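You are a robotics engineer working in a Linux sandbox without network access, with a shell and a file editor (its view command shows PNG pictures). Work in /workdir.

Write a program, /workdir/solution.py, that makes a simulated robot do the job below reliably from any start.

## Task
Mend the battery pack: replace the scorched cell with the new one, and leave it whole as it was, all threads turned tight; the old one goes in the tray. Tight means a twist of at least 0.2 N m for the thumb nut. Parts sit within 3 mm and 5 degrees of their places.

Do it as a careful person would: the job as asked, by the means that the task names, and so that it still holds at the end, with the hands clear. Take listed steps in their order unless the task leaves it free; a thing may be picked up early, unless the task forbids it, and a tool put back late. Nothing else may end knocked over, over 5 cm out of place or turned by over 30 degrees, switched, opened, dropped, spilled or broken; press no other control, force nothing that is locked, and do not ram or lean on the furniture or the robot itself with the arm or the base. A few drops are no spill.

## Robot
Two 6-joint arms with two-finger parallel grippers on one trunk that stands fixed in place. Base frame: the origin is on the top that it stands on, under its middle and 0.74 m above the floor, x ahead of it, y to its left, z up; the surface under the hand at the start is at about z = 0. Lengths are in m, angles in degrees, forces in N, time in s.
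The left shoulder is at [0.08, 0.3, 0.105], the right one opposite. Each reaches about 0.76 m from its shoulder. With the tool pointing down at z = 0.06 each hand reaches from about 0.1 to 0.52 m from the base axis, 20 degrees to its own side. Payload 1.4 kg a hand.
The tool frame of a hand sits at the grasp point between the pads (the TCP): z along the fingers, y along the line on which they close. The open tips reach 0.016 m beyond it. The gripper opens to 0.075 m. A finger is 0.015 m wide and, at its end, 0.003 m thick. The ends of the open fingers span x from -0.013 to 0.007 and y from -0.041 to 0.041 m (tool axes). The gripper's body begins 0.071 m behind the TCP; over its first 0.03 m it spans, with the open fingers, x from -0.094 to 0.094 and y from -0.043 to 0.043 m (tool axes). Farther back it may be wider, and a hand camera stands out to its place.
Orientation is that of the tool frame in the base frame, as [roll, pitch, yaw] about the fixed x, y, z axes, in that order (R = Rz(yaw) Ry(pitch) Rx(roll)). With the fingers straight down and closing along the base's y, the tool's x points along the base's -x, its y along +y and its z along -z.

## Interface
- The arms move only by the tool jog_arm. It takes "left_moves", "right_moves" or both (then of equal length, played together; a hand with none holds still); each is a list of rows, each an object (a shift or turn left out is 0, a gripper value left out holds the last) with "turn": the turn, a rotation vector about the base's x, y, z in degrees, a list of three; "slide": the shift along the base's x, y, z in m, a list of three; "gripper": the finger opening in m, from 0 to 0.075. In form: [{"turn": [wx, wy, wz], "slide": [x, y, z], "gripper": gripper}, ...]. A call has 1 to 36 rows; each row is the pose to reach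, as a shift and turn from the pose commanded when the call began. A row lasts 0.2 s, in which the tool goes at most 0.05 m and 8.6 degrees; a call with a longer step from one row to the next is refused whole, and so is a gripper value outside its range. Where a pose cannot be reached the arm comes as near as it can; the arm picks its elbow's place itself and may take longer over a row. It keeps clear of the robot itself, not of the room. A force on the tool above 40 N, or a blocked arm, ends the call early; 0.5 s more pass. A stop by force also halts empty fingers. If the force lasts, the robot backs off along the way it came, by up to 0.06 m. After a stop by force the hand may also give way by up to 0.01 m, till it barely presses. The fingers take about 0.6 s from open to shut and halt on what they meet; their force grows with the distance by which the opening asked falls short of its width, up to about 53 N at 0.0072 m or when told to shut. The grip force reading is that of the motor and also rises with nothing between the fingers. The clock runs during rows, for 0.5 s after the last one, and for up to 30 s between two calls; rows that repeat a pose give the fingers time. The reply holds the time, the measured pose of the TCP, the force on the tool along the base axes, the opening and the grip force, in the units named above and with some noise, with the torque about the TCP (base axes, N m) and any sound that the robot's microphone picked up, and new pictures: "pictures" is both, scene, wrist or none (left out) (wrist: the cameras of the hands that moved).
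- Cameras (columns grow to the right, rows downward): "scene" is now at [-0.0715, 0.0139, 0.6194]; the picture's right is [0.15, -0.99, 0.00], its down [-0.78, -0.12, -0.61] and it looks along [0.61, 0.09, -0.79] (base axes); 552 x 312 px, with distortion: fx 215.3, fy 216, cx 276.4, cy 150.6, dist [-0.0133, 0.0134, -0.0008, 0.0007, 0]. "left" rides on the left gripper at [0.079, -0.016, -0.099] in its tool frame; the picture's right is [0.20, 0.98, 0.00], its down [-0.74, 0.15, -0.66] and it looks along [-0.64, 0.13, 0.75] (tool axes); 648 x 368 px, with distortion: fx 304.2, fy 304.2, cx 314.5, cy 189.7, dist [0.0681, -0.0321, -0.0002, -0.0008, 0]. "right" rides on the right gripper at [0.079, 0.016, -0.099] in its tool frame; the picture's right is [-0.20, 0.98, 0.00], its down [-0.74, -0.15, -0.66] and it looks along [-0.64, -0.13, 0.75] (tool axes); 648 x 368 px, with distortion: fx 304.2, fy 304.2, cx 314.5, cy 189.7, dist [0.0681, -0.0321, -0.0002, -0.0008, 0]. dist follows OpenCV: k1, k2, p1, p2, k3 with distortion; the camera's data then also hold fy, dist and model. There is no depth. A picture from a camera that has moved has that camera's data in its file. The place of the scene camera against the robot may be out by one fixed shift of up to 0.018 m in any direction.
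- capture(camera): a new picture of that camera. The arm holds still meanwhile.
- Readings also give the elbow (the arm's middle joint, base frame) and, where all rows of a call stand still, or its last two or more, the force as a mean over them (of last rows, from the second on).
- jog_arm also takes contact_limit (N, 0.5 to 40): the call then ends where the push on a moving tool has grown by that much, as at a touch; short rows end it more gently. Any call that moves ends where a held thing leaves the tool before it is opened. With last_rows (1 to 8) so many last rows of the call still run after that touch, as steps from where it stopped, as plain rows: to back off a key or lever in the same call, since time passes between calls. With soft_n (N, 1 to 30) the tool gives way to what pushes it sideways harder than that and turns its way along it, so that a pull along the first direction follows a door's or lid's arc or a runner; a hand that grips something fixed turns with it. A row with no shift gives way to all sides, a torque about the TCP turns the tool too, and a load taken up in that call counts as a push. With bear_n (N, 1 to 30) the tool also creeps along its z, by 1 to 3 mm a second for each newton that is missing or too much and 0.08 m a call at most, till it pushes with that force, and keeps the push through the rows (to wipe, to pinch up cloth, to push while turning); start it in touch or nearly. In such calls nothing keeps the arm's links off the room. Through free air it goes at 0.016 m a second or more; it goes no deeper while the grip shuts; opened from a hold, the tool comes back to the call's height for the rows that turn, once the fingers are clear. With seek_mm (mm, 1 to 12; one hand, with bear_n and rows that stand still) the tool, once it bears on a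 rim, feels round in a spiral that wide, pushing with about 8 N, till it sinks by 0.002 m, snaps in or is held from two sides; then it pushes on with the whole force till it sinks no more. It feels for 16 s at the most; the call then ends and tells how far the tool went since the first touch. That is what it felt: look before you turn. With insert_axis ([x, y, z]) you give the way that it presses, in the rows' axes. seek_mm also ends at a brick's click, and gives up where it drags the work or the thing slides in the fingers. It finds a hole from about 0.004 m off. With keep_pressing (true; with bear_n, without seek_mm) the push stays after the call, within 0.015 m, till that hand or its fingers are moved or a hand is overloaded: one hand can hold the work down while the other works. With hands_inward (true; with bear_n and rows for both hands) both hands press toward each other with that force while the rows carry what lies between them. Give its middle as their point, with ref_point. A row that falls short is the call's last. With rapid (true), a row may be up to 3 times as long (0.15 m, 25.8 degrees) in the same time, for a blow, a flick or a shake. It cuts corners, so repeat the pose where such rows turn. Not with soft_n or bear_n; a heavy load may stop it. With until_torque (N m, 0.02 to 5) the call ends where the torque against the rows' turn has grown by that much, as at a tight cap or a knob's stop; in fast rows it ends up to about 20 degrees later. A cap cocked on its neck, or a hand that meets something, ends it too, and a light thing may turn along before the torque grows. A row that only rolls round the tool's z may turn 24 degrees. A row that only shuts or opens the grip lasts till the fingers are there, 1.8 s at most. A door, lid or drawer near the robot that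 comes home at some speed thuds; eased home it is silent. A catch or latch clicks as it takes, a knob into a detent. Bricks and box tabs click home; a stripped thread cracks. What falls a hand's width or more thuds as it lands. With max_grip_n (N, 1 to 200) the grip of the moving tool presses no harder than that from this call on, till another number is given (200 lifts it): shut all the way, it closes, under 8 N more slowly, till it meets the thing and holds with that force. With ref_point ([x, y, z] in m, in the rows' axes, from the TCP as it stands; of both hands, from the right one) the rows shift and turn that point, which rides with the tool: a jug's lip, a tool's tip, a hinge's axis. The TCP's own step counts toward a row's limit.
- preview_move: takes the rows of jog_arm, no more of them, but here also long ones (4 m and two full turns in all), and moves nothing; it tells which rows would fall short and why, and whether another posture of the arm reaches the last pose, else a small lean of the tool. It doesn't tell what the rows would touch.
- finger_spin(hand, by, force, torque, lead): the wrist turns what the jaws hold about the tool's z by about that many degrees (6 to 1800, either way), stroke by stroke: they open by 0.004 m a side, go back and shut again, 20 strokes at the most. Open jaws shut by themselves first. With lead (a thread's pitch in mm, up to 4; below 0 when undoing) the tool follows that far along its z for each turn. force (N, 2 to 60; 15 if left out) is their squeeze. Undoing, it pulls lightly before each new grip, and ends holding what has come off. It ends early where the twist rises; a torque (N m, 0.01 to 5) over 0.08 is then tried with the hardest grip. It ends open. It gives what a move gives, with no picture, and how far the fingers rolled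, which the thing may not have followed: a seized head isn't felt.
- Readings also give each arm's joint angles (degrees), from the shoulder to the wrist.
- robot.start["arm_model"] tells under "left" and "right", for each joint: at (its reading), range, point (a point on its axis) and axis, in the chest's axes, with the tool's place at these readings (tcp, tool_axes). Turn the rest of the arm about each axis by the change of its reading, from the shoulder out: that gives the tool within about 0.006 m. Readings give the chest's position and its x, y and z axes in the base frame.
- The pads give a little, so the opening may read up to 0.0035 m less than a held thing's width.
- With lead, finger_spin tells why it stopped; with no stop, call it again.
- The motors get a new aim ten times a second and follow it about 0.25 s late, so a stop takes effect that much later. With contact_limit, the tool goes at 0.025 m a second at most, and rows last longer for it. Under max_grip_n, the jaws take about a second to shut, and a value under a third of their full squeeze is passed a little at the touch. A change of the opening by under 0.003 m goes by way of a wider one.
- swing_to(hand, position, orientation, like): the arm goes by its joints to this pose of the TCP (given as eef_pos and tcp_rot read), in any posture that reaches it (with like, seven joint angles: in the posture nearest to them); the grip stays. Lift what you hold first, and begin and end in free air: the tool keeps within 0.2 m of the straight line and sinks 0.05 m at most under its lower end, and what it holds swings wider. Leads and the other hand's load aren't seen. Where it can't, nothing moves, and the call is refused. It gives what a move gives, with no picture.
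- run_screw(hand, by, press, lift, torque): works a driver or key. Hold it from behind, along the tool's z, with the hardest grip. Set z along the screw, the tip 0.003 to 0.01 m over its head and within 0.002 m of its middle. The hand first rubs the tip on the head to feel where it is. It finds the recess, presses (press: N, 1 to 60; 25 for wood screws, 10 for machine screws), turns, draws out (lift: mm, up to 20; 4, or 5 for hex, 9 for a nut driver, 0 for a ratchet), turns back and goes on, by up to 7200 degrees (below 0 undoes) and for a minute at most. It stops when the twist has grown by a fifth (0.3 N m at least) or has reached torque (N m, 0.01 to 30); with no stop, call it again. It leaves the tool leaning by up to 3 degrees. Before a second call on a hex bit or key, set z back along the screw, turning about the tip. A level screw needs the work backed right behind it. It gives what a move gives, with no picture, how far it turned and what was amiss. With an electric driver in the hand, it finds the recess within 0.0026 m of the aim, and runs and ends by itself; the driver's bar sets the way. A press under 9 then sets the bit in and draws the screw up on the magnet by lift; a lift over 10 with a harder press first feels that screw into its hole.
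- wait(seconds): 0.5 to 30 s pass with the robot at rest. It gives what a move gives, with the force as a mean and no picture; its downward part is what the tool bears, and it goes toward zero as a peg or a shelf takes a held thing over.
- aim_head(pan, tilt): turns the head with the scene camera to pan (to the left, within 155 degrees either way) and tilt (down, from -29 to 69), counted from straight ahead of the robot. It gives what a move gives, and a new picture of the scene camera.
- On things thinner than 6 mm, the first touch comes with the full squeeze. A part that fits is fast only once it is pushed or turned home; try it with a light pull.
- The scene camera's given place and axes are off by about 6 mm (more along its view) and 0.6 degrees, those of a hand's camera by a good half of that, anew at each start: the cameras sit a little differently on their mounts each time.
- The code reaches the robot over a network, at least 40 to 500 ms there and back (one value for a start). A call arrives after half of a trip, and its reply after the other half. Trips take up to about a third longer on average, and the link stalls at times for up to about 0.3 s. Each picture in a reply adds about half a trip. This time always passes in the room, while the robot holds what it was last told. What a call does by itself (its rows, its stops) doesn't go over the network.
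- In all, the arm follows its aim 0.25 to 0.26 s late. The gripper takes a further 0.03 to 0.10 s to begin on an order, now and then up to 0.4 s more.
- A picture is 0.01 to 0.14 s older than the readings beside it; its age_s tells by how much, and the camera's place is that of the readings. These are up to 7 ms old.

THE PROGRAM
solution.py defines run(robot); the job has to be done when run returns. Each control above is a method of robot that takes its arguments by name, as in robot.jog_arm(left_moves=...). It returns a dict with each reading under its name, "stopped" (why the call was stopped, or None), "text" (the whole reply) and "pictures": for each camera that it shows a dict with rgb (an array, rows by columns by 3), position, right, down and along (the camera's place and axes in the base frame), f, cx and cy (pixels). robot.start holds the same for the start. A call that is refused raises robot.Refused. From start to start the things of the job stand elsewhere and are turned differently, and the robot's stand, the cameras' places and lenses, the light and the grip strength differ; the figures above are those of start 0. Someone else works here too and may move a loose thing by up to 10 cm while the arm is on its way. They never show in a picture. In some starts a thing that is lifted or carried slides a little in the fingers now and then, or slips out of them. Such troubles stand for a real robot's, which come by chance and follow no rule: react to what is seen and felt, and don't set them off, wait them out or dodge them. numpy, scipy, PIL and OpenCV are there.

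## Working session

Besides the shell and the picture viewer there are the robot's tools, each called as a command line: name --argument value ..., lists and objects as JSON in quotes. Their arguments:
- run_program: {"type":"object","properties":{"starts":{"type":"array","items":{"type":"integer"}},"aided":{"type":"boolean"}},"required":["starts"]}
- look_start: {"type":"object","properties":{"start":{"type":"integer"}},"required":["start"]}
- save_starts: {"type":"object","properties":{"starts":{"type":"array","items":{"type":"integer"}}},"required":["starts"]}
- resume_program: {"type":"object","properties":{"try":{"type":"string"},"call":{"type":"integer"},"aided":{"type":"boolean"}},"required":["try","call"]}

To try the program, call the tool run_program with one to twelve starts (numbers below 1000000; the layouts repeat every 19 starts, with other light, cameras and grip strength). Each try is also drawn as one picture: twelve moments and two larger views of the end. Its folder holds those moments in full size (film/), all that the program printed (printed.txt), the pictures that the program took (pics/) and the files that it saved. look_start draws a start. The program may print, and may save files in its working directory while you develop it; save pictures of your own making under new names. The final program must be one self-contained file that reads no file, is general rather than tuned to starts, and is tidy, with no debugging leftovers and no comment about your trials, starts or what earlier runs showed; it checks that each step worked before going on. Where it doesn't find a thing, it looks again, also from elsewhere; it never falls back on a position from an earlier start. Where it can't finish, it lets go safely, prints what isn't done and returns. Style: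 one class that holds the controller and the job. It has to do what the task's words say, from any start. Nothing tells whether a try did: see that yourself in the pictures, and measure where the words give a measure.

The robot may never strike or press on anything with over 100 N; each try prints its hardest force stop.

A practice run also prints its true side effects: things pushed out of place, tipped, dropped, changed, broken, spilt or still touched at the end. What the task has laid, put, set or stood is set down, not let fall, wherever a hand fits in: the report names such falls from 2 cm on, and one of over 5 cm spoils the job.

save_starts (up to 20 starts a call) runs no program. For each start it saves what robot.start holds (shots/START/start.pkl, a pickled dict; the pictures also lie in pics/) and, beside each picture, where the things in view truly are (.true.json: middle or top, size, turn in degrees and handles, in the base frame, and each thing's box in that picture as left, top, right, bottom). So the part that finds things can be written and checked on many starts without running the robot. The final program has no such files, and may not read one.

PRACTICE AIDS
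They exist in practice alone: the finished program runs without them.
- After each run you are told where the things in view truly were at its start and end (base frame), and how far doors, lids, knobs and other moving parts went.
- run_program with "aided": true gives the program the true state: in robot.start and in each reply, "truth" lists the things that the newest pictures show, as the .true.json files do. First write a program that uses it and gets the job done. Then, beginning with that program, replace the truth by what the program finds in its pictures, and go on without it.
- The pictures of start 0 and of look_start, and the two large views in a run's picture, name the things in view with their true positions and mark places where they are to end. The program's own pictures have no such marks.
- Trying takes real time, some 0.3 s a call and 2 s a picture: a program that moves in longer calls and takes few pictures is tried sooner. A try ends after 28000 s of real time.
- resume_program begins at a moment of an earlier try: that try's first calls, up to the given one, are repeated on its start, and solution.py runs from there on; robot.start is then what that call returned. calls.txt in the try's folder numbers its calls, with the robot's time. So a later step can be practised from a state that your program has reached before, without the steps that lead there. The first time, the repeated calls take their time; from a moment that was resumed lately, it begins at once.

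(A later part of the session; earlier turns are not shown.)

```bash
cd /workdir; cat src/geom.py src/kin.py src/model.py src/shapes.py
```

```text
import cv2
import numpy as np
from scipy import ndimage
from scipy.spatial.transform import Rotation
from types import SimpleNamespace as Record

MM, DEG = 0.001, np.pi / 180
X, Y, Z = np.eye(3)


# ---------------------------------------------------------------- rigid motions

def rotation(vector):
    return cv2.Rodrigues(np.asarray(vector, float))[0]


def rotvec(matrix):
    return Rotation.from_matrix(matrix[:3, :3]).as_rotvec()


def pose(place=(0, 0, 0), turn=np.eye(3)):
    """A frame, or a whole array of them."""
    place = np.asarray(place)
    result = np.zeros(np.broadcast_shapes(place.shape[:-1], turn.shape[:-2]) + (4, 4))
    result[..., :3, :3], result[..., :3, 3], result[..., 3, 3] = turn, place, 1
    return result


def shifted(x=0.0, y=0.0, z=0.0):
    return pose(np.stack(np.broadcast_arrays(x, y, z), -1))


def turned(axis, angle):
    cross = np.cross(np.eye(3), axis)
    angle = np.asarray(angle)[..., None, None]
    return pose(turn=np.eye(3) + np.sin(angle) * cross + (1 - np.cos(angle)) * cross @ cross)


def inverse(frame):
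    back = np.swapaxes(frame[..., :3, :3], -1, -2)
    return pose(-(back @ frame[..., :3, 3:])[..., 0], back)


def apply(frame, points):
    return np.asarray(points) @ frame[:3, :3].T + frame[:3, 3]


def nudged(frame, step):
    """The frame shifted by step[:3] and turned about its own origin by step[3:]."""
    return pose(frame[:3, 3] + step[:3], rotation(step[3:]) @ frame[:3, :3])


def raised(frame, height):
    return shifted(z=height) @ frame


def difference(goal, frame):
    """The step that takes frame to goal."""
    return np.r_[goal[:3, 3] - frame[:3, 3], rotvec(goal[:3, :3] @ frame[:3, :3].T)]


def flat(x, y, yaw=0.0, z=0.0):
    return shifted(x, y, z) @ turned(Z, yaw)


def heading(frame):
    return np.arctan2(frame[..., 1, 0], frame[..., 0, 0])


def spread(*sizes):
    """Standard deviations of a pose, given in mm (three) and degrees (three)."""
    return np.array(sizes) * np.repeat([MM, DEG], 3)


def combine(*values):
    """Every combination of these values, as one flat array for each."""
    return [grid.ravel() for grid in np.meshgrid(*values, indexing="ij")]


# ---------------------------------------------------------------- the arm's geometry

SHOULDER, UPPER_ARM, FOREARM, WRIST = 0.02, 0.264, np.array([0.245, 0, 0.06]), 0.0706
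HAND = np.array([0.044, 0, 0.1697])
LIMITS = np.radians([[-145, -85, 8, -85.5, -85, -114], [145, 115, 170, 85.5, 85, 114]])
FRICTION = np.radians([0.28, 0.5, 0.65, 0.38, 0.15, 0.3])
PLAY = np.radians([0.5, 0.25, 0.25, 0.3, 0.35, 0.45])
STIFFNESS = np.array([80, 80, 80, 10, 10, 10])


def links(foot, joints):
    """The frames of the six links and of the tool."""
    frames = [pose(foot)]
    for place, axis, angle in zip(
            (0 * X, SHOULDER * X, UPPER_ARM * Z, FOREARM, WRIST * X, 0 * X), (Z, Y, Y, Y, Z, X),
            np.moveaxis(joints - [0, 0, np.pi / 2, 0, 0, 0], -1, 0)):
        frames.append(frames[-1] @ pose(place) @ turned(axis, angle))
    return frames[1:] + [frames[-1] @ turned(Y, np.pi / 2) @ pose(HAND)]


def forward(foot, joints):
    return links(foot, joints)[-1]


def levers(foot, joints, point):
    """How each joint shifts (upper rows) and turns (lower rows) a point that rides with the tool."""
    frames = np.array(links(foot, joints)[:6])
    axes = frames[range(6), :3, [2, 1, 1, 1, 2, 0]]
    return np.vstack([np.cross(axes, point - frames[:, :3, 3]).T, axes.T])


def backward(foot, tool):
    """The joint angles for tool frames; NaN beyond the arm's length."""
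    x, y, z = np.moveaxis(tool[..., :3, 3] - tool[..., :3, :3] @ HAND - foot, -1, 0)
    turn = np.arctan2(y, x)
    rest = turned(Z, -turn) @ tool @ turned(Y, -np.pi / 2)
    pitch = np.arctan2(-rest[..., 2, 0], rest[..., 0, 0])
    out, up = np.hypot(x, y) - SHOULDER - WRIST * np.cos(pitch), z + WRIST * np.sin(pitch)
    lower = np.linalg.norm(FOREARM)
    cosine = (out ** 2 + up ** 2 - UPPER_ARM ** 2 - lower ** 2) / (2 * UPPER_ARM * lower)
    bend = np.arccos(np.where(abs(cosine) < 1, cosine, np.nan))
    shoulder = np.arctan2(out, up) - np.arctan2(lower * np.sin(bend), UPPER_ARM + lower * np.cos(bend))
    elbow = bend + np.arctan2(FOREARM[2], FOREARM[0])
    return np.stack([turn, shoulder, elbow, pitch - shoulder - elbow + np.pi / 2,
                     np.arcsin(rest[..., 1, 0].clip(-1, 1)),
                     np.arctan2(-rest[..., 1, 2], rest[..., 1, 1])], -1)


def slack(joints):
    """How far the joints are from their nearest end, in degrees."""
    return np.nan_to_num(np.minimum(joints - LIMITS[0], LIMITS[1] - joints).min(-1) / DEG, nan=-99)


def downward(yaw, lean=0.0):
    """A tool frame, fingers down, whose camera looks along yaw; lean swings the fingers that way."""
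    return turned(Z, yaw) @ turned(Y, np.pi - np.asarray(lean))


def grasp(height, lean=0.0, yaw=0.0, along=0.0):
    """Tool frames in a thing's frame, the pads' ends at this height; mm and degrees."""
    lean, yaw = np.radians(lean), np.radians(yaw)
    return (shifted(np.asarray(along) * MM, 0, np.asarray(height) * MM) @ downward(yaw, lean)
            @ shifted(-4.5 * MM * np.abs(np.sin(lean)), 0, -13 * MM))


# ---------------------------------------------------------------- what the parts look like

TABLE, BLACK, METAL, GREEN, TEAL, ORANGE, RED, BROWN, WOOD, SLEEVE, PAPER, MIRROR = range(12)
# Per paint: log brightness, log red/green and log blue/green, all against the grey bench.
PAINT = np.array([[0, 0, 0], [-1.1, 0, 0], [0, 0, 0], [-0.75, -0.8, -0.5], [-0.6, -0.95, -0.05],
                  [-0.35, 0.7, -0.75], [-0.5, 1.15, -0.1], [-1.0, 0.3, -0.35], [0, 0.25, -0.5],
                  [-0.7, -0.6, -0.1], [0.3, 0.04, -0.05], [-0.2, 0, 0]])
LEEWAY = np.array([[0.5, 0.15, 0.15], [0.55, 0.2, 0.2], [0.6, 0.15, 0.15], [0.6, 0.3, 0.25],
                   [0.6, 0.4, 0.2], [0.6, 0.25, 0.35], [0.6, 0.35, 0.25], [0.5, 0.25, 0.25],
                   [0.5, 0.15, 0.25], [0.6, 0.7, 0.3], [0.25, 0.1, 0.1], [0.8, 0.15, 0.15]])
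HUES = np.array([1, 1.5, 1.5])


def block(x, y, length, width, foot, top, paint):
    return [x * MM, y * MM, length * MM / 2, width * MM / 2, foot * MM, top * MM, paint, 0]


def rod(x, y, diameter, foot, top, paint):
    return [x * MM, y * MM, diameter * MM / 2, diameter * MM / 2, foot * MM, top * MM, paint, 1]


def lifted(shape, x, z):
    return np.array(shape) + np.array([x, 0, 0, 0, z, z, 0, 0]) * MM


def upended(shape):
    return shape[:, [0, 1, 2, 3, 5, 4, 6, 7]] * [1, 1, 1, 1, -1, -1, 1, 1]


def for_slot(cell, slot):
    """The cells stand in series: every other one has its red end down."""
    return upended(cell) if slot % 2 else cell


def bounds(shape):
    """One block that holds the whole shape."""
    low, high = (shape[:, :2] - shape[:, 2:4]).min(0), (shape[:, :2] + shape[:, 2:4]).max(0)
    return np.array([[*(low + high) / 2, *(high - low) / 2, shape[:, 4].min(), shape[:, 5].max(), 0, 0]])


def distance(shape, points):
    """How far points lie outside a shape; negative inside."""
    nearest = np.inf
    for x, y, a, b, foot, top, _, is_round in shape:
        u, v, w = np.abs(points[..., 0] - x), np.abs(points[..., 1] - y), points[..., 2]
        gaps = ([np.hypot(u, v) - a] if is_round else [u - a, v - b]) + [np.maximum(foot - w, w - top)]
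        gaps = np.array(gaps)
        nearest = np.minimum(nearest, np.linalg.norm(gaps.clip(0), axis=0) + gaps.max(0).clip(None, 0))
    return nearest


def skin(shape):
    """Points spread over the block that holds a shape."""
    x, y, a, b, foot, top = bounds(shape)[0, :6]
    spans = [np.linspace(low, high, int((high - low) / 0.03) + 2)
             for low, high in ((x - a, x + a), (y - b, y + b), (foot, top))]
    return np.stack(combine(*spans), -1)


def resting(shape, tilt):
    """The frame of a shape that rests on the bench at the origin, tilted so."""
    return raised(tilt, -apply(tilt, skin(shape))[:, 2].min())


def on_bench(x, y):
    """Whether places lie on the bench in front of the arms."""
    return (x > 0.09) & (np.abs(y) < 0.28 + 0.3 * x)


def scatter(frames, points):
    """The points as each of many frames holds them."""
    return points @ np.swapaxes(frames[..., :3, :3], -1, -2) + frames[..., None, :3, 3]


# The pack's frame: origin on the bench under its middle, x from the red end on. Sizes in mm.
SLOTS, POSTS = (np.arange(6) - 2.5) * 23, (-82, 82)
CELL_SEAT, LID_SEAT, NUT_SEAT, STUD_TOP, SOCKET, THREAD, STROKE_RISE = 38.5, 60.5, 75, 93.5, 23.5, 5.8, 0.6
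BASE = np.array([block(0, 0, 195.4, 51.8, 0, 6, BLACK), block(0, 0, 143, 24.7, 6, 29.5, BLACK),
                 block(-94, 0, 4, 44, 6, 6.2, RED)] + [rod(x, 0, 12.8, 6, 60.3, METAL) for x in POSTS]
                + [rod(x, 0, 5.8, 60.3, 93.5, METAL) for x in POSTS])
LID = lifted([block(0, 0, 179, 26.7, 60.5, 73, ORANGE), block(0, 0, 181.3, 26.7, 73, 75, GREEN),
              block(0, 3, 43.8, 16.5, 75, 87.6, BLACK), block(-54.1, 2.5, 12.7, 12.7, 75, 83.6, RED),
              block(54.1, 2.5, 12.7, 12.7, 75, 83.6, BLACK)]
             + [rod(x, 2.5, 5, 83.6, 85, METAL) for x in (-54.1, 54.1)]
             + [block(x, -9, 33, 5, 75, 75.2, METAL) for x in (-23, 23)]
             + [block(x, y, 6, 4, 75, 76, BLACK) for x in (-34.7, 34.7) for y in (-0.9, 7.1)], 0, -LID_SEAT)
NUT = np.array([rod(0, 0, 25.2, 4.7, 14.2, METAL), rod(0, 0, 12, 0, 4.7, METAL),
                rod(0, 0, 25.2, 14.2, 14.3, MIRROR), rod(0, 0, 6.8, 14.3, 14.4, BLACK)])
CELL = np.array([rod(0, 0, 18, -32.5, 21.5, TEAL), rod(0, 0, 18, 21.5, 32.5, RED),
                 rod(0, 0, 14, -32.6, -32.5, MIRROR), rod(0, 0, 8, 32.5, 33, MIRROR)])
SCORCHED = np.array([rod(0, 0, 18, -32.5, 32.5, BROWN)])
TRAY = np.array([block(0, 0, 130, 100, 0, 4, RED)] + [block(x, 0, 3, 100, 4, 35, RED) for x in (-63.5, 63.5)]
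                + [block(0, y, 130, 3, 4, 35, RED) for y in (-48.5, 48.5)])
HOLDER = np.array([block(0, 0, 224, 56, 0, 4, WOOD), block(0, 0, 216, 32, 4, 24, WOOD)])
LEAFLET = np.array([block(0, 148, 420, 297, -4, 0, PAPER)] + [block(*print_, 0, 0.1, BLACK) for print_ in (
    (-28, 70, 112, 44), (122, 67, 132, 34), (-149, 184, 80, 14), (-48, 210, 54, 22))]
                   + [block(55, 212, 74, 14, 0, 0.1, ORANGE)])
LEANING = turned(X, 63 * DEG)

UPRIGHT, FLIP = np.eye(4), turned(Y, np.pi)
CELL_RESTS = [raised(UPRIGHT, 32.5 * MM), raised(FLIP, 32.5 * MM), raised(turned(Y, np.pi / 2), 9 * MM)]
ALL_ROUND = turned(Z, np.arange(0, 360, 15) * DEG)

TOP_GRASPS = grasp(21.5, 0, np.array([0, 180]))
LID_GRASPS = grasp(5, 0, np.array([0, 180]), np.array([20, -20]))

# Per kind of loose thing: the paint to seek it by, and the ways it can rest.
KINDS = {"tray": (RED, [UPRIGHT]), "pack": (GREEN, [UPRIGHT]), "holder": (WOOD, [UPRIGHT]),
         "new": (TEAL, CELL_RESTS), "old": (BROWN, CELL_RESTS[::2]), "lid": (GREEN, [UPRIGHT]),
         "nut": (METAL, [UPRIGHT])}

# A finger's outline in the tool's frame, y counted outward from its pad, and the hand's bulk.
FINGER = np.array([[-39.6, 1.35, -23.7], [-6.1, -0.55, 13], [7.6, 0.2, 16], [6.25, 2.6, 15.8],
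                   [6.35, 7.45, -11.85], [6.6, 24, -51.8]]) * MM
FINGER_ROOT = np.array([[-85, 4, -70], [-85, 26, -70], [7, 4, -63], [7, 26, -63]]) * MM
CARRIAGE = np.array([[x, y, z] for x in (10, -40) for y in (-24, 38) for z in (-64, -70)]) * MM
HULL = np.array(
    [[x, y * half, z] for z, back, front, half, count in (
        (16, -6, 7, 22, 2), (0, -18, 7, 24, 3), (-16, -33, 7, 28, 3), (-34, -50, 7, 36, 4),
        (-52, -70, 7, 45, 5), (-71, -94, 10, 47, 5), (-85, 95, 95, 40, 1), (-104, -90, 112, 45, 7),
        (-135, -85, 85, 40, 5), (-170, -85, -5, 40, 2), (-205, -85, -5, 40, 2))
     for x in np.linspace(back, front, count) for y in (-1, 0, 1)]) * MM
```

```bash
cd /workdir; cat src/vision.py; cat src/devbase.py; cat tmp/mk.py; cat tmp/e6.py; cat tmp/e5.py
```

```text
# ---------------------------------------------------------------- fitting shapes to pictures

def develop(picture, frame):
    """A picture freed of distortion and colour cast, with its camera's frame."""
    lens = np.array([[picture["f"], 0, picture["cx"]],
                     [0, picture.get("fy", picture["f"]), picture["cy"]], [0, 0, 1]])
    height, width = picture["rgb"].shape[:2]
    maps = cv2.initUndistortRectifyMap(lens, np.asarray(picture.get("dist", np.zeros(5)), float),
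                                       None, lens, (width, height), cv2.CV_32FC1)
    rgb = cv2.remap(picture["rgb"].astype(np.float32), *maps, cv2.INTER_CUBIC).clip(0) + 8
    seen = (maps[0] > 1) & (maps[0] < width - 2) & (maps[1] > 1) & (maps[1] < height - 2)
    pixels = rgb[::4, ::4][seen[::4, ::4]]
    light = pixels.mean(1)
    pixels = pixels[(light > np.percentile(light, 35)) & (np.ptp(pixels, axis=1) < 0.4 * light)]
    rgb /= np.median(pixels, axis=0)
    return Record(rgb=rgb, tone=tones(cv2.GaussianBlur(rgb, (0, 0), 0.7)), lens=lens, seen=seen,
                  frame=frame)


def tones(rgb):
    return np.log(np.stack([rgb.mean(-1), rgb[..., 0] / rgb[..., 1], rgb[..., 2] / rgb[..., 1]], -1))


def likeness(tone, paint):
    off = (tone - PAINT[paint]) / LEEWAY[paint]
    off[..., 0] *= np.where(off[..., 0] < 0, 0.7, 1)
    return np.exp(-0.5 * (off ** 2).sum(-1))


def project(view, points):
    local = apply(inverse(view.frame), points)
    depth = np.maximum(local[..., 2:], 0.005)
    return local[..., :2] / depth * np.diag(view.lens)[:2] + view.lens[:2, 2]


def rays(view, pixels):
    plane = (np.asarray(pixels) - view.lens[:2, 2]) / np.diag(view.lens)[:2]
    return np.concatenate([plane, np.ones_like(plane[..., :1])], -1) @ view.frame[:3, :3].T


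def on_level(view, pixels, height):
    way = rays(view, pixels)
    return view.frame[:3, 3] + way * (height - view.frame[2, 3]) / np.minimum(way[..., 2:], -1e-3)


def sample(image, pixels):
    grid = pixels.reshape(-1, 2).T[::-1]
    layers = image.reshape(*image.shape[:2], -1)
    values = [ndimage.map_coordinates(layers[..., k], grid, np.float32, order=1)
              for k in range(layers.shape[2])]
    return np.stack(values, -1).reshape(*pixels.shape[:-1], *image.shape[2:])


def visible(view, pixels):
    index = np.rint(pixels).astype(int)
    inside = index.clip(0, np.array(view.seen.shape[::-1]) - 1)
    return view.seen[inside[..., 1], inside[..., 0]] & (index == inside).all(-1)


def cast(view, bodies, pixels):
    """Depth, paint and body number of what the pixels would show of (shape, frame) bodies."""
    depth = np.full(len(pixels), 9.0)
    paint, owner = np.full(len(pixels), TABLE), np.full(len(pixels), -1)
    for number, (shape, frame) in enumerate(bodies):
        eye = apply(inverse(frame), view.frame[:3, 3])
        way = (rays(view, pixels) @ frame[:3, :3])[:, None] + 1e-12
        start = eye[:2] - shape[:, :2]
        sides = (np.stack([-shape[:, 2:4], shape[:, 2:4]]) - start)[:, None] / way[..., :2]
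        enter, leave = sides.min(0).max(-1), sides.max(0).min(-1)
        square = (way[..., :2] ** 2).sum(-1)
        middle = -(way[..., :2] * start).sum(-1) / square
        chord = middle ** 2 - ((start ** 2).sum(-1) - shape[:, 2] ** 2) / square
        half = np.where(chord > 0, np.sqrt(np.abs(chord)), -1)
        enter = np.where(shape[:, 7] > 0, middle - half, enter)
        leave = np.where(shape[:, 7] > 0, middle + half, leave)
        levels = (shape[:, 4:6].T - eye[2])[:, None] / way[..., 2]
        enter, leave = np.maximum(enter, levels.min(0)), np.minimum(leave, levels.max(0))
        enter = np.where((enter < leave) & (enter > 0), enter, 9.0)
        nearer = enter.min(1) < depth
        depth[nearer] = enter.min(1)[nearer]
        paint[nearer] = shape[enter.argmin(1), 6][nearer]
        owner[nearer] = number
    return depth, paint, owner


def outline(shape, eye, step):
    """Points on the edges of a shape, their directions and their solids, in the shape's frame."""
    points, ways, solids = [], [], []
    for number, (x, y, a, b, foot, top, _, is_round) in enumerate(shape):
        lines = []
        if is_round:
            angle = np.linspace(0, 2 * np.pi, max(10, int(2 * np.pi * a / step)), endpoint=False)
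            ring = np.stack([np.cos(angle), np.sin(angle), 0 * angle], -1)
            for level in (foot, top):
                points.append(ring * a + [x, y, level])
                ways.append(np.cross(Z, ring))
            offset = eye[:2] - [x, y]
            half = np.arccos(min(1, a / max(np.hypot(*offset), 1e-6)))
            corners = [(x + a * np.cos(t), y + a * np.sin(t))
                       for t in np.arctan2(offset[1], offset[0]) + np.array([-half, half])]
        else:
            corners = [(x - a, y - b), (x + a, y - b), (x + a, y + b), (x - a, y + b)]
            lines = [((*corners[k - 1], level), (*corners[k], level))
                     for k in range(4) for level in ((top,) if top - foot < MM else (foot, top))]
        for begin, end in np.array(lines + [((*c, foot), (*c, top)) for c in corners]):
            length = np.linalg.norm(end - begin)
            margin = min(2 * MM, length / 4)
            along = np.linspace(margin, length - margin, int(length / step))
            points.append(begin + along[:, None] * (end - begin) / length)
            ways.append(np.tile((end - begin) / length, (len(along), 1)))
        solids += [number] * (sum(map(len, points)) - len(solids))
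    return np.vstack(points), np.vstack(ways), np.array(solids)


def normals(view, points, ways):
    pixels = project(view, points)
    along = project(view, points + ways * 1e-4) - pixels
    along /= np.linalg.norm(along, axis=1, keepdims=True) + 1e-12
    return pixels, along[:, ::-1] * [1, -1]


def borders(view, shape, frame, others):
    """The visible borders between two paints: points, directions and the paints at both sides."""
    eye = apply(inverse(frame), view.frame[:3, 3])
    step = 3.5 * np.linalg.norm(eye - [0, 0, shape[:, 5].max()]) / view.lens[0, 0]
    points, ways, solids = outline(shape, eye, step)
    pixels, across = normals(view, apply(frame, points), ways @ frame[:3, :3].T)
    keep = visible(view, pixels + 3 * across) & visible(view, pixels - 3 * across)
    points, ways, solids, pixels, across = (a[keep] for a in (points, ways, solids, pixels, across))
    probes = pixels + np.array([-2.5, -0.3, 0.3, 2.5])[:, None, None] * across
    depth, paint, owner = (a.reshape(4, -1) for a in
                           cast(view, [(shape, frame)] + list(others), probes.reshape(-1, 2)))
    own = apply(inverse(view.frame) @ frame, points)[:, 2]
    touch = (np.abs(depth - own) < 0.025 * own) & (paint == shape[solids, 6]) & (owner == 0)
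    keep = ((touch[1] | touch[2]) & (depth[1:3].min(0) > 0.975 * own) & (paint[1] != paint[2])
            & (paint[0] == paint[1]) & (paint[2] == paint[3]))
    return Record(points=points[keep], ways=ways[keep], paints=paint[1:3, keep], solids=solids[keep])


def match(view, pixels, across, paints, reach):
    """Per border point: how far off the likeliest edge lies, in pixels, and how sure that is."""
    offsets = np.arange(-reach - 3, reach + 4.0)
    line = pixels[:, None] + offsets[:, None] * across[:, None]
    along = (across[:, ::-1] * [1, -1])[:, None]
    profile = sum(sample(view.rgb, line + k * along) for k in (-1, 0, 1)) / 3 + 1e-3
    tone = tones(profile)
    colour = np.exp(np.stack([PAINT[:, 1], 0 * PAINT[:, 1], PAINT[:, 2]], -1))
    colour *= (np.exp(PAINT[:, 0]) / colour.mean(1))[:, None]
    change = colour[paints[1]] - colour[paints[0]]
    grey = np.isin(paints, (TABLE, METAL, MIRROR)).all(0)
    change[grey] = 1
    change /= np.linalg.norm(change, axis=1, keepdims=True)
    slope = ((profile[:, 4:-2] - profile[:, 2:-4]) * change[:, None]).sum(-1)
    slope[grey] = np.abs(slope[grey])
    peak = np.zeros(slope.shape, bool)
    peak[:, 1:-1] = (slope[:, 1:-1] >= slope[:, :-2]) & (slope[:, 1:-1] > slope[:, 2:])
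    strength = (np.maximum(slope, 0) / (0.3 + 0.7 * profile[:, 3:-3].mean(-1).clip(0, 1))) ** 2
    sides = (likeness(tone[:, 1:-5], paints[0][:, None]) + 0.05) \
        * (likeness(tone[:, 5:-1], paints[1][:, None]) + 0.05)
    clear = visible(view, line[:, 1:-5]) & visible(view, line[:, 5:-1])
    score = peak * clear * strength / (strength + 0.12 ** 2) * sides ** 0.5
    best = (score * np.exp(-0.7 * (offsets[3:-3] / reach) ** 2)).argmax(1).clip(1, 2 * reach - 1)
    row = np.arange(len(best))
    before, at, after = (slope[row, best + k] for k in (-1, 0, 1))
    fine = (0.5 * (before - after) / np.minimum(before - 2 * at + after, -1e-6)).clip(-0.5, 0.5)
    return best - reach + fine, score[row, best]


def fit(view, shape, guess, doubt, others=(), reaches=(9, 6, 4, 3, 2), start=None, edges=None):
    """Moves a shape from a guess, as far as the doubt allows, till its edges meet the picture's."""
    frame = guess if start is None else start
    belief = np.diag(doubt ** -2.0) if doubt.ndim == 1 else np.linalg.inv(doubt)
    result = Record(frame=frame, support=0.0, count=0, certainty=np.zeros((6, 6)))
    for reach in reaches:
        found = edges or borders(view, shape, frame, others)
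        if len(found.points) < 8:
            break
        pixels, across = normals(view, apply(frame, found.points), found.ways @ frame[:3, :3].T)
        offset, sure = match(view, pixels, across, found.paints, reach)
        goal = pixels + offset[:, None] * across
        for tolerance in (1.5, 1.0, 0.7, 0.6):
            now = project(view, apply(frame, found.points))
            miss = ((goal - now) * across).sum(1)
            slopes = np.stack([((project(view, apply(nudged(frame, 1e-5 * e), found.points)) - now)
                                * across).sum(1) / 1e-5 for e in np.eye(6)], 1)
            weight = sure * (1 - (miss / (tolerance * reach + 0.3)).clip(-1, 1) ** 2) ** 2 \
                / (0.4 * reach + 0.4) ** 2
            certainty = slopes.T @ (weight[:, None] * slopes)
            frame = nudged(frame, np.linalg.solve(
                certainty + belief, slopes.T @ (weight * miss) + belief @ difference(guess, frame)))
        good = (sure > 0.15) & (np.abs(miss) < 1)
        result = Record(frame=frame, support=good.mean(), count=good.sum(), certainty=certainty,
                        edges=found, goal=goal, across=across, sure=sure, miss=miss)
    return result


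def best_fit(view, shape, guess, doubt, others):
    """The best of fits begun along the line of sight, where shadows and reflections mislead."""
    away = (guess[:3, 3] - view.frame[:3, 3]) * [1, 1, 0]
    best = None
    for step in np.array([0, 6, 12, -6, 18]) * MM / np.linalg.norm(away):
        found = fit(view, shape, shifted(*step * away) @ guess, doubt, others, reaches=(7, 5, 3, 2))
        best = found if best is None or found.support > best.support else best
        if best.support > 0.85:
            break
    return best


def edginess(view):
    steep = ndimage.gaussian_gradient_magnitude(view.tone[..., 0], 1.0)
    return cv2.GaussianBlur(steep / (steep + 0.03), (0, 0), 1.0)


def template(view, shape, frame, others):
    """Points on a shape and round it, evenly shared among the paints, with the look they should have."""
    corners = project(view, apply(frame, skin(shape))).clip(-200, 850)
    step = max(1, np.ptp(corners, axis=0).prod() ** 0.5 / 40)
    low, high = corners.min(0) - 3 * step, corners.max(0) + 3 * step
    pixels = np.stack(np.meshgrid(*(np.arange(a, b, step) for a, b in zip(low, high))), -1)
    depth, paint, owner = (a.reshape(pixels.shape[:2])
                           for a in cast(view, [(shape, frame), *others], pixels.reshape(-1, 2)))
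    depth = np.where(owner < 0, ndimage.minimum_filter(np.where(owner == 0, depth, 9), 7), depth)
    points = view.frame[:3, 3] + rays(view, pixels) * depth[..., None]
    groups = [np.random.default_rng(0).permutation(points[(paint == p) & (owner <= 0) & (depth < 9)])[:60]
              for p in range(len(PAINT))]
    if shape[0, 6] == METAL:
        groups = [groups[TABLE], apply(frame, borders(view, shape, frame, others).points)]
    looks = np.eye(2, 1, -1) if len(groups) == 2 else PAINT * HUES
    return np.vstack(groups), np.repeat(looks, list(map(len, groups)), axis=0)


def search(view, shape, guess, span, turns=(0,), others=()):
    """The place on the level near a guess where the shape matches best, and that match, up to 1."""
    best, place = 0.0, guess
    size = np.linalg.norm(guess[:3, 3] - view.frame[:3, 3]) / view.lens[0, 0]
    image = edginess(view)[..., None] if shape[0, 6] == METAL else view.tone * HUES
    image = np.pad(np.dstack([image, np.ones(view.seen.shape)]) * view.seen[..., None],
                   ((1, 1), (1, 1), (0, 0))).astype(np.float32)
    for turn in turns:
        frame = nudged(guess, np.r_[0, 0, 0, Z * turn])
        points, wanted = template(view, shape, frame, others)
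        if len(points) < 20:
            continue
        wanted[:, 0] -= wanted[:, 0].mean()
        centre = np.zeros(3)
        coarse = max(3 * size, span / 16)
        for reach, step in ((span, coarse), (0.7 * coarse, coarse / 3)):
            axis = np.arange(-np.ceil(reach / step), np.ceil(reach / step) + 1) * step
            shifts = centre + np.stack(combine(axis, axis, [0]), -1)
            at = (project(view, points + shifts[:, None]) + 1.5).clip(0, np.array(image.shape[1::-1]) - 1)
            values = image[at[..., 1].astype(int), at[..., 0].astype(int)]
            got, seen = values[..., :-1], values[..., -1]
            got[..., 0] -= seen * (got[..., 0].sum(1) / (seen.sum(1) + 1e-6))[:, None]
            score = 2 * (got * wanted).sum((1, 2)) / ((got ** 2).sum((1, 2))
                                                      + (0.4 + 0.6 * seen) @ (wanted ** 2).sum(1) + 1e-6)
            centre = shifts[score.argmax()]
        if score.max() > best:
            best, place = score.max(), nudged(frame, np.r_[centre, 0, 0, 0])
    return place, best


def scan(view, shape, paint, rests):
    """The best match in the whole picture, tried at blobs of one paint, in each way of resting."""
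    height = rests[0][2, 3] + shape[shape[:, 6] == paint][0, 4:6].mean() * rests[0][2, 2]
    ground = on_level(view, np.dstack(np.indices(view.seen.shape)[::-1]), height)
    near = view.seen & (ground[..., 0] > 0) & (np.hypot(ground[..., 0], ground[..., 1]) < 0.8)
    size = np.linalg.norm(np.median(ground[near], axis=0) - view.frame[:3, 3]) / view.lens[0, 0]
    blobs = near * (edginess(view) if paint == METAL else likeness(view.tone, paint))
    blobs = cv2.GaussianBlur(blobs, (0, 0), max(1.5, 0.7 * bounds(shape)[0, 3] / size))
    peaks = np.argwhere((blobs == ndimage.maximum_filter(blobs, 15)) & (blobs > 0.3 * blobs.max()))
    found = [(np.eye(4), 0.0)]
    for row, column in sorted(peaks, key=lambda peak: -blobs[tuple(peak)])[:5]:
        for rest in rests:
            turns = [0] if shape[:, 7].all() and abs(rest[2, 2]) > 0.9 else np.arange(0, 360, 15) * DEG
            guess = shifted(*ground[row, column, :2]) @ rest
            found.append(search(view, shape, guess, 0.02 + 0.6 * bounds(shape)[0, 2], turns))
    place, score = max(found, key=lambda match: match[1])
    return search(view, shape, place, 0.012, np.arange(-9, 10, 3) * DEG) if score else found[0]


def hide(view, points, margin=1, grey=False):
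    """Masks out the part of a picture that these points enclose, or only what is grey in it."""
    hull = cv2.convexHull(np.rint(project(view, points).clip(-5000, 5000)).astype(np.int32))
    hidden = cv2.fillConvexPoly(np.zeros(view.seen.shape, np.uint8), hull, 1)
    hidden = cv2.dilate(hidden, np.ones((2 * margin + 1,) * 2)) > 0
    view.seen = view.seen & ~(hidden & (np.abs(view.tone[..., 1:]).sum(-1) < (0.2 if grey else 9)))


def cover(view, shape, frame):
    hide(view, apply(frame, outline(shape, Z, 0.008)[0]))


def camera_frame(picture):
    axes = np.stack([picture["right"], picture["down"], picture["along"]], 1)
    return pose(picture["position"], Rotation.from_matrix(axes).as_matrix())


import pickle, time, os
np.set_printoptions(precision=2, suppress=True, linewidth=200)
def show(d): return np.r_[d[:3]*1000,np.degrees(d[3:])].round(1)
class Dev(PackMender):
    def __init__(s, robot):
        s.log=[]; s.views=[]; s.n=0; s.t0=time.time(); s.true=robot.start.get('truth',[])
        super().__init__(robot)
    def call(s, control, **k):
        r=super().call(control, **k); s.n+=1
        extra=[l for l in r['text'].split('\n') if l and not l.startswith(('left_','right_','chest','head','time_s','taken')) and 'joints allow' not in l and 'truth' not in l[:10]]
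        if extra or r['stopped']: print('   !!',s.n,r['stopped'],[e[:160] for e in extra])
        s.log.append((s.n,control,k,{a:b for a,b in r.items() if a not in('pictures','text')}))
        if control=='capture': s.truth()
        return r
    def tag(s): return '#%d t=%.0f r=%.0f'%(s.n,s.reply['time_s'],time.time()-s.t0)
    def st(s,tag=''):
        t=s.tool(); print(s.tag(),tag,'tool',(t[:3,3]*1000).round(1),'F',s.reading('contact_force'),s.reading('ft_torque'),'gap',s.reading('finger_gap'),s.reading('grasp_force'))
    def move(s,g,*a,**k):
        try: super().move(g,*a,**k)
        finally: print(s.tag(),'touch' if k.get('touch') else 'move',(g[:3,3]*1000).round(1),'miss',show(difference(g,s.tool())),'F',s.reading('contact_force'))
    def travel(s,g,**k):
        r=super().travel(g,**k); print(s.tag(),'travel to',(g[:3,3]*1000).round(),np.degrees(s.joints()).round(),'room %.0f'%(s.last_room*1000),'miss',show(difference(g,s.tool()))); return r
    def grip(s,*a,**k):
        r=super().grip(*a,**k); s.st('grip %.3f'%a[0]); return r
    def look(s,*a,**k):
        v=super().look(*a,**k); p=s.reply['pictures'][s.side]
        s.views.append(dict(n=s.n,pic={**p,'rgb':cv2.imencode('.png',p['rgb'])[1]},seen=np.packbits(v.seen),frame=v.frame.copy(),mount=s.mount.copy(),pack=s.pack,joints=s.joints(),gap=s.reading('finger_gap'),side=s.side,truth=s.reply.get('truth'),offsets=s.offsets.copy(),shift=s.shift.copy(),play=s.play.copy(),fitted=dict(s.fitted),things=pickle.loads(pickle.dumps(s.things)),held=pickle.loads(pickle.dumps(s.held))))
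        return v
    def truth(s):
        now=[(t['name'].split()[-1] if t['name']!='scorched cell' else 'old',*[int(round(c*1000)) for c in t['centre']],int(t['yaw']),int(t['tilt'])) for t in s.reply.get('truth',[]) if 'centre' in t]
        known=s.__dict__.setdefault('known',[])
        near=lambda a,b: a[0]==b[0] and max(abs(a[i]-b[i]) for i in(1,2,3,5))<2 and (abs(a[4]-b[4])<3 or a[0] in('cell','old'))
        new=[t for t in now if not any(near(t,k) for k in known)]; known[:]=[k for k in known if not any(k[0]==t[0] and abs(k[1]-t[1])+abs(k[2]-t[2])<12 for t in new)]+new
        if new: print('    truth',' '.join('%s(%d,%d,%d y%d t%d)'%t for t in new))
    def state(s): return {k:v for k,v in s.__dict__.items() if k not in('robot','reply','log','views','t0','marks')}
    def mark(s,name):
        s.__dict__.setdefault('marks',{})[name]=pickle.dumps(s.state()); print(s.tag(),'MARK',name)
    def save(s): s.mark('end'); pickle.dump(dict(log=s.log,views=s.views,marks=s.marks),open('log.pkl','wb'))
    def attempt(s,step,*a):
        s.mark(' '.join([step.__name__]+list(map(str,a)))); return super().attempt(step,*a)
    def register(s,v,f):
        d=show(difference(f.frame,s.pack)); super().register(v,f)
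        print(s.tag(),'pack %.2f'%f.support,f.count,d,'off',np.degrees(s.offsets[1:]).round(1),'at',(s.pack[:2,3]*1000).round(1),np.degrees(heading(s.pack)).round(1))
    def fit_pack(s,*a,**k):
        f=super().fit_pack(*a,**k)
        if f.support<=0.66: print(s.tag(),'pack poor %.2f'%f.support,f.count,show(difference(f.frame,s.pack)))
        return f
    def inspect(s,v):
        b=s.held.frame; f=super().inspect(v); print(s.tag(),'in hand',s.held.name,'%.2f'%f.support,f.count,show(difference(s.held.frame,b)),(s.held.frame[:3,3]*1000).round(1)); return f
    def sight(s,v,name,wide=False):
        b=s.things[name].frame; r=super().sight(v,name,wide); f=s.last_fit; print(s.tag(),'sight',name,'WIDE'*wide,r,'%.2f'%f.support,f.count,show(difference(f.frame,b)),'at',(f.frame[:3,3]*1000).round(1)); return r
    def survey(s):
        super().survey(); print(s.tag(),'survey',' '.join('%s %.2f (%d,%d y%d)'%(k,t.score,*t.frame[:2,3]*1000,heading(t.frame)/DEG) for k,t in s.surveyed.items()))
    def scorched_slot(s,v):
        r=super().scorched_slot(v); print('    slot',r,s.last_colours); return r
# mk.py experiment.py [run dir, mark]
import sys,pickle,base64
s=''.join(open(f'/workdir/src/{f}.py').read() for f in('geom','kin','model','shapes','vision','ctrl','job','devbase'))
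def hook(old,new):
    global s
    assert old in s,old
    s=s.replace(old,new+old,1)
hook("        if not self.follow(*min(ways","        self.last_room = min(ways, key=lambda way: way[0])[1]\n")
hook("        if found.support > 0.66 and found.count > 25:","        self.last_fit = found\n")
hook("        order = np.argsort(colours)","        self.last_colours = colours\n")
if len(sys.argv)>2:
    st=pickle.load(open(sys.argv[2]+'/log.pkl','rb'))['marks'][sys.argv[3]]
    s+='\nimport base64\nSTATE=pickle.loads(base64.b64decode(%r))\n'%base64.b64encode(st); print('resume at call',pickle.loads(st)['n'])
s+=open(sys.argv[1]).read()+'''
def run(robot):
    s=Dev(robot)
    if 'STATE' in globals():
        s.__dict__.update(STATE)
        if s.side+'_eef_pos' not in s.reply: s.call('wait',seconds=0.5)
    import sys,io; out=sys.stdout
    if not getattr(s,'fake',0): sys.stdout=io.StringIO()
    try: job(s)
    except Exception:
        import traceback; print(traceback.format_exc())
    finally:
        s.save()
        if sys.stdout is not out:
            text=sys.stdout.getvalue(); sys.stdout=out; open('log.txt','w').write(text)
            print(' | '.join(l[:70] for l in text.split('\\n') if 'Trying' in l or 'Error' in l or 'RESULT' in l)[-500:])
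'''
open('/workdir/solution.py','w').write(s)
def job(s):
    s.get_bearings()
    s.attempt(s.bring_pack_near)
    s.attempt(s.stand_up,'new cell')
    for k in (0,1): s.attempt(s.take_nut_off,k)
    s.attempt(s.take_lid_off)
    s.attempt(s.discard_old_cell)
    s.attempt(s.fit_new_cell)
    s.attempt(s.fit_lid)
    for k in (0,1): s.attempt(s.fit_nut,k)
    if getattr(s,'fake',0): s.attempt(s.put_pack_back)
K=np.array([80,80,80,10,10,10.])
def play(s,cmds,start,**k):
    t0=forward(s.foot,start)
    return s.call('jog_arm',**{s.side+'_moves':[dict(slide=list(r[:3]),turn=list(np.degrees(r[3:]))) for r in [difference(t,t0) for t in forward(s.foot,np.array(cmds))]]},**k)
def job(s):
    x=POSTS[0]
    s.grip(0.036); s.watch_pack()
    for F,inward,rel,steps in ((25,0.02,90,5),(25,0.02,0,4)):
        yaws=heading(s.pack)+(rel+35)*DEG+np.array([0,np.pi]); gs=pose(s.on_pack(x,NUT_SEAT+23))@downward(yaws)
        g=gs[np.argmin(abs(s.joints_for(gs)[:,5]+35*DEG))]
        s.move(raised(s.tool(),0.006)); s.move(raised(g,0.006)); s.watch_pack(); g[:3,3]=s.on_pack(x,NUT_SEAT+23); s.move(g); s.settle(g); s.grip(0,200); s.st('gripped'); print(np.degrees(s.joints())); s.look(); s.truth('thumb nut','pack base')
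        t0=s.tool(); last=s.joints()
        def cmd(turn,share):
            t=nudged(t0,np.r_[0,0,0,0,0,-turn*DEG]); q=s.joints_for(t)
            return q+share*(levers(s.foot+s.shift,q+s.offsets,t0[:3,3]+s.pack[:3,0]*inward)[:3].T@[0,0,-F])/K
        c=[cmd(0,a) for a in (0.2,0.4,0.6,0.8,1,1,1,1)]; play(s,c,last); last=c[-1]; s.st('pressed'); print('   moved',show(difference(s.tool(),t0)),'lag',np.degrees(last-s.joints()))
        for k in range(steps):
            c=[cmd(15*k+a,1) for a in (3,6,9,12,15,15,15,15)]; r=play(s,c,last); last=c[-1]; s.st('turn %d'%(15*k+15)); print('   moved',show(difference(s.tool(),t0)),'lag',np.degrees(last-s.joints()))
            if r['stopped']: return
            s.call('capture',camera='right'); s.truth('thumb nut','pack base')
        e=15*steps
        c=[cmd(e-3,1)]+[cmd(e-3,a) for a in (0.8,0.6,0.4,0.2,0,0)]; play(s,c,last); s.st('released'); s.grip(0.036); s.st('open'); s.unsettle(0.003,10); s.watch_pack(0.03); s.truth('thumb nut','pack base')
```

```bash
cd /workdir; ls runs/014_start8 runs/014_start0; grep -n "" runs/014_start8/printed.txt | sed -n '/MARK take_nut_off 0/,+75p' | cut -c1-210
```

```text
runs/014_start0:
calls.txt
film
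film.png
log.pkl
pics
printed.txt
solution.py

runs/014_start8:
calls.txt
film
film.png
log.pkl
pics
printed.txt
solution.py
54:#45 t=92 r=191 MARK take_nut_off 0
55:#47 t=105 r=202 travel to [266.   7. 119.] [-61.  14.  89.  77.   0. 110.] room 9 miss [ 1.7  1.  -2.2 -0.5  0.5  0.4]
56:    truth cell(246,26,38 y137 t0) cell(229,42,38 y137 t180) cell(212,58,38 y137 t0) old(195,73,38 y137 t180)
57:#48 t=105 r=204 pack 0.92 786 [ 0.8  0.8  0.3 -0.3 -0.6  0. ] off [ 0.2  0.1 -0.5  0.4  3.2] at [205.1  64.9] 137.6
58:#49 t=107 r=206 move [265.7   9.6  98.5] miss [ 0.5 -0.5  2.2 -0.4 -0.4 -0.2] F [1.7, -2.2, 0.7]
59:#50 t=108 r=207 move [265.7   9.6  98.5] miss [-0.3  0.8 -1.4  0.5  0.1 -0.1] F [0.5, -2.4, 0.9]
60:    truth nut(265,10,84 y10 t0)
61:#53 t=118 r=232 pack 0.91 829 [ 0.8 -0.5  0.5 -0.  -0.   0.6] off [ 0.3  0.2 -0.5  0.3  3.2] at [205.6  64.8] 138.0
62:    truth base(205,65,47 y138 t0) cell(248,27,39 y138 t0) cell(231,42,39 y138 t180) cell(214,57,39 y138 t0) cell(162,103,38 y139 t180) spacer(205,65,68 y138 t0) board(205,65,81 y138 t0) nut(266,10,84 y-117 t
63:#56 t=129 r=257 pack 0.91 813 [ 0.5 -0.1 -0.3  0.2 -0.   0.5] off [ 0.3  0.2 -0.5  0.3  3.2] at [206.   64.2] 138.5
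64:    truth cell(180,87,39 y138 t0) nut(266,10,85 y114 t0) old(197,72,39 y138 t180)
65:#59 t=140 r=282 pack 0.91 816 [ 0.4 -0.4  0.   0.   0.  -0. ] off [ 0.3  0.2 -0.5  0.3  3.3] at [206.5  63.7] 138.6
66:    truth nut(267,10,86 y-16 t0)
67:#62 t=150 r=303 pack 0.92 808 [ 0.8 -0.1 -0.2 -0.  -0.   0.3] off [ 0.3  0.2 -0.5  0.2  3.3] at [207.1  63.6] 138.8
68:    truth nut(267,9,86 y-143 t0)
69:#65 t=161 r=320 pack 0.91 816 [ 0.1 -0.6 -0.  -0.  -0.1  0.1] off [ 0.3  0.1 -0.5  0.2  3.3] at [207.3  63.6] 138.9
70:    truth base(207,63,47 y139 t0) cell(250,25,39 y138 t0) cell(233,40,39 y139 t180) cell(215,55,39 y139 t0) cell(164,101,38 y139 t180) spacer(206,63,68 y139 t0) board(206,63,81 y139 t0) nut(268,9,87 y89 t0) 
71:#68 t=172 r=341 pack 0.90 808 [ 0.8 -0.7  0.3  0.1 -0.  -0.1] off [ 0.3  0.1 -0.5  0.2  3.4] at [208.1  62.7] 138.9
72:    truth cell(181,85,39 y139 t0) nut(269,9,88 y-40 t0)
73:#71 t=182 r=359 pack 0.92 818 [ 0.4 -0.6  0.1 -0.1  0.   0.2] off [ 0.3  0.1 -0.4  0.2  3.4] at [208.5  62.2] 139.0
74:    truth nut(269,8,88 y-168 t0)
75:#74 t=193 r=376 pack 0.92 819 [ 0.4 -0.7 -0.1  0.  -0.  -0.1] off [ 0.3  0.1 -0.4  0.2  3.4] at [209.   61.7] 139.0
76:    truth base(208,61,47 y139 t0) cell(251,23,39 y139 t0) cell(234,38,39 y139 t180) cell(217,54,39 y140 t0) cell(165,99,38 y139 t180) spacer(208,61,68 y139 t0) board(208,61,81 y139 t0) nut(270,7,89 y65 t0) n
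77:#77 t=204 r=395 pack 0.91 833 [ 0.9 -0.6  0.1 -0.  -0.   0.2] off [ 0.3  0.1 -0.4  0.2  3.4] at [209.6  61.2] 139.1
78:    truth base(196,-31,47 y-151 t0) spacer(195,-31,68 y-151 t0) board(195,-31,81 y-151 t0) nut(268,9,89 y-78 t0) nut(124,-70,83 y-151 t0)
79:#80 t=214 r=421 pack poor 0.16 123 [-11.2  -6.4   0.4  -0.2   1.3   6.4]
80:#81 t=214 r=437 pack poor 0.15 134 [-3.3  1.5 -0.7  0.1  0.  -0.1]
81:Trying again: the pack has shifted under the hand
82:#82 t=228 r=441 grip 0.046 tool [271.4   8.7 105.4] F [0.5, -0.8, 0.8] [0.05, -0.03, 0.01] gap 0.0456 0.0
83:#83 t=230 r=443 move [271.4   8.7 145.4] miss [-1.2  1.  -2.4  0.6  0.3  0.1] F [-1.8, 3.3, -1.7]
84:#84 t=232 r=445 travel to [272.   7. 119.] [-60.  15.  88.  77.  -0. 110.] room 9 miss [ 0.1 -0.6 -0.4 -0.3 -0.1 -0. ]
85:#85 t=232 r=452 pack poor 0.17 127 [-9.3 -8.9  0.5 -0.1  0.2  8.9]
86:#86 t=243 r=459 travel to [192.  92. 145.] [-58.  -6. 104.  72.  -1.  -1.] room 20 miss [ 1.6  0.6  2.4 -0.3 -0.1  0.4]
87:    truth cell(246,-3,39 y-151 t0) cell(226,-14,39 y-151 t180) cell(206,-25,39 y-150 t0) cell(166,-47,39 y-151 t0) cell(145,-58,38 y-151 t180) old(186,-36,39 y-151 t180)
88:#87 t=243 r=466 pack poor 0.24 116 [-3.9 -0.7  1.3 -0.9  2.6  0.7]
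89:#87 t=243 r=474 pack poor 0.19 95 [  -0.6   -3.4    4.1   -2.9   -2.4 -179.2]
90:#87 t=243 r=484 pack poor 0.64 445 [  -9.4  -91.2   -0.4    0.5    0.3 -109.5]
91:#87 t=243 r=484 pack 0.88 610 [ 0.   0.  -0.3  0.4 -0.1  0. ] off [ 0.2  0.2 -0.4  0.1  3.3] at [200.1 -31.3] -150.5
92:#88 t=270 r=502 travel to [271.   9. 119.] [-60.  15.  89.  77.  -0. 110.] room 9 miss [-0.7 -0.9 -0.1 -0.2 -0.4 -0.3]
93:#89 t=270 r=504 pack 0.85 352 [-1.8  0.7  1.  -0.1 -0.1 -0.7] off [ 0.2  0.1 -0.3  0.1  3.3] at [198.8 -30.4] -150.8
94:#90 t=272 r=505 move [270.4   9.5 104.3] miss [-1.  -0.5  2.6 -0.3 -0.5 -0.3] F [-1.0, 2.3, -1.5]
95:#91 t=273 r=506 move [270.4   9.5 104.3] miss [ 0.2  1.4 -1.3  0.3  0.1  0.2] F [2.2, -1.4, 0.8]
96:    truth base(345,44,47 y26 t0) board(346,45,81 y27 t1) nut(272,8,89 y99 t0) nut(419,81,83 y26 t0) leaflet(518,-121,133 y-124 t0)
97:#94 t=283 r=531 pack poor 0.24 108 [ 5.7  4.6 -1.5  0.8 -1.2 -2.7]
98:#95 t=283 r=540 pack poor 0.23 104 [ 5.4  4.5 -1.5  0.7 -1.1 -2.7]
99:Trying again: the pack has shifted under the hand
100:#96 t=294 r=544 grip 0.046 tool [270.2   9.8 104.3] F [-0.5, 0.5, -1.1] [0.03, -0.04, 0.05] gap 0.046 0.0
101:#97 t=295 r=545 move [270.2   9.8 144.3] miss [-0.   0.7 -1.2  0.3  0.1  0.2] F [-0.9, 1.5, -1.6]
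102:#98 t=297 r=546 travel to [270.  10. 119.] [-60.  14.  89.  77.  -0. 110.] room 9 miss [-0.1 -2.9 -0.9 -0.2 -0.1 -0.2]
103:#99 t=297 r=551 pack poor 0.29 105 [ 0.6 -0.8  2.1 -1.   1.5 -1.4]
104:#100 t=306 r=557 travel to [181.  37. 169.] [-66.   5.  88.  78.  -1.   6.] room 20 miss [ 0.5  1.9  2.5 -0.8  0.2  0.2]
105:    truth cell(294,19,39 y26 t0) cell(314,29,39 y27 t180) cell(335,39,39 y28 t0) cell(376,60,39 y27 t0) cell(397,70,38 y27 t180) spacer(346,45,68 y27 t1) old(355,50,39 y26 t180) tray(376,166,18 y-134 t0)
106:#101 t=306 r=566 pack poor 0.17 149 [45.8 29.5 11.9 -1.6 -1.6 -1.4]
107:#101 t=306 r=572 pack poor 0.16 131 [ 43.   26.2   7.3   3.8   2.5 176.2]
108:#101 t=306 r=581 pack poor 0.57 351 [148.2  76.1   0.6  -0.1   1.   -2.4]
109:#101 t=306 r=581 pack 0.85 528 [ 0.   0.   0.6 -0.1  0.8 -0. ] off [ 0.1  0.1 -0.1  0.2  3.5] at [352.2  44.5] 26.6
110:#102 t=331 r=597 travel to [279.   8. 119.] [-59.  16.  86.  79.  -1. 110.] room 9 miss [-0.2  0.  -0.5 -0.5 -1.  -0.5]
111:#103 t=331 r=599 pack 0.97 388 [-2.8  1.2  0.8  0.  -0.3 -0. ] off [ 0.  -0.2  0.1  0.2  3.4] at [350.1  46.2] 26.6
112:#104 t=333 r=600 move [276.8   9.5 104.3] miss [-0.4  0.4 -0.5  0.4 -0.2 -0.1] F [1.2, -2.2, 1.2]
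113:#105 t=334 r=601 move [276.8   9.5 104.3] miss [-0.3  0.3 -0.6 -0.   0.2  0.2] F [-0.3, 1.4, -0.7]
114:    truth base(221,-57,47 y-126 t0) cell(255,-11,39 y-127 t0) cell(241,-29,39 y-126 t180) cell(227,-48,39 y-125 t0) cell(200,-85,39 y-126 t0) cell(187,-103,38 y-126 t180) spacer(221,-57,68 y-126 t0) board(2
115:#108 t=344 r=628 pack poor 0.37 198 [-1.1  0.4  0.9  1.4 -0.3 -2.2]
116:#109 t=344 r=637 pack poor 0.35 202 [ 0.7 -4.3  0.8 -0.3 -0.8 -3.8]
117:Trying again: the pack has shifted under the hand
118:#110 t=356 r=642 grip 0.046 tool [275.7   9.6 103.3] F [-0.7, -2.2, 0.3] [0.03, 0.08, 0.04] gap 0.0461 0.0
119:#111 t=357 r=643 move [275.7   9.6 143.3] miss [-1.2  1.2 -3.5  0.6  0.3  0. ] F [-0.6, 2.2, -1.6]
120:#112 t=358 r=644 travel to [277.   9. 119.] [-60.  15.  88.  77.   0. 110.] room 9 miss [ 0.8 -0.9  1.5 -0.5  0.1 -0.1]
121:#113 t=358 r=649 pack poor 0.42 168 [-4.9  6.4  1.1  1.4 -0.3  2.5]
122:#114 t=368 r=656 travel to [325.  71. 145.] [-41.  17.  78.  75.  -1.   1.] room 19 miss [ 0.6 -0.  -1.8  0.   0.6  0.5]
123:#115 t=368 r=667 pack poor 0.19 158 [-3.5  0.1 -1.7  0.5 -0.1 -1.4]
124:#115 t=368 r=674 pack poor 0.18 144 [ -3.7   1.5   4.8   0.4  -2.7 177.9]
125:#115 t=368 r=681 pack poor 0.51 190 [-126.3 -100.7   -1.8    0.7    0.6   27.3]
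126:#115 t=368 r=681 pack 0.85 344 [ 0.   0.  -2.1  0.5  0.2  0. ] off [ 0.  -0.1  0.1  0.2  3.4] at [225.4 -57.4] -125.6
127:#116 t=394 r=700 travel to [273.   9. 119.] [-60.  15.  89.  76.   0. 109.] room 9 miss [ 0.8 -1.   5.4 -0.6 -0.2 -0.5]
128:#117 t=394 r=703 pack 0.86 555 [-1.5  1.2  0.4 -0.  -0.2 -0.8] off [ 0.  -0.3  0.2  0.1  3.6] at [223.8 -56.1] -126.3
129:#118 t=396 r=704 move [272.3  10.  104.3] miss [-0.4  0.5 -1.4 -0.   0.1  0.2] F [2.1, -2.5, 1.9]
```

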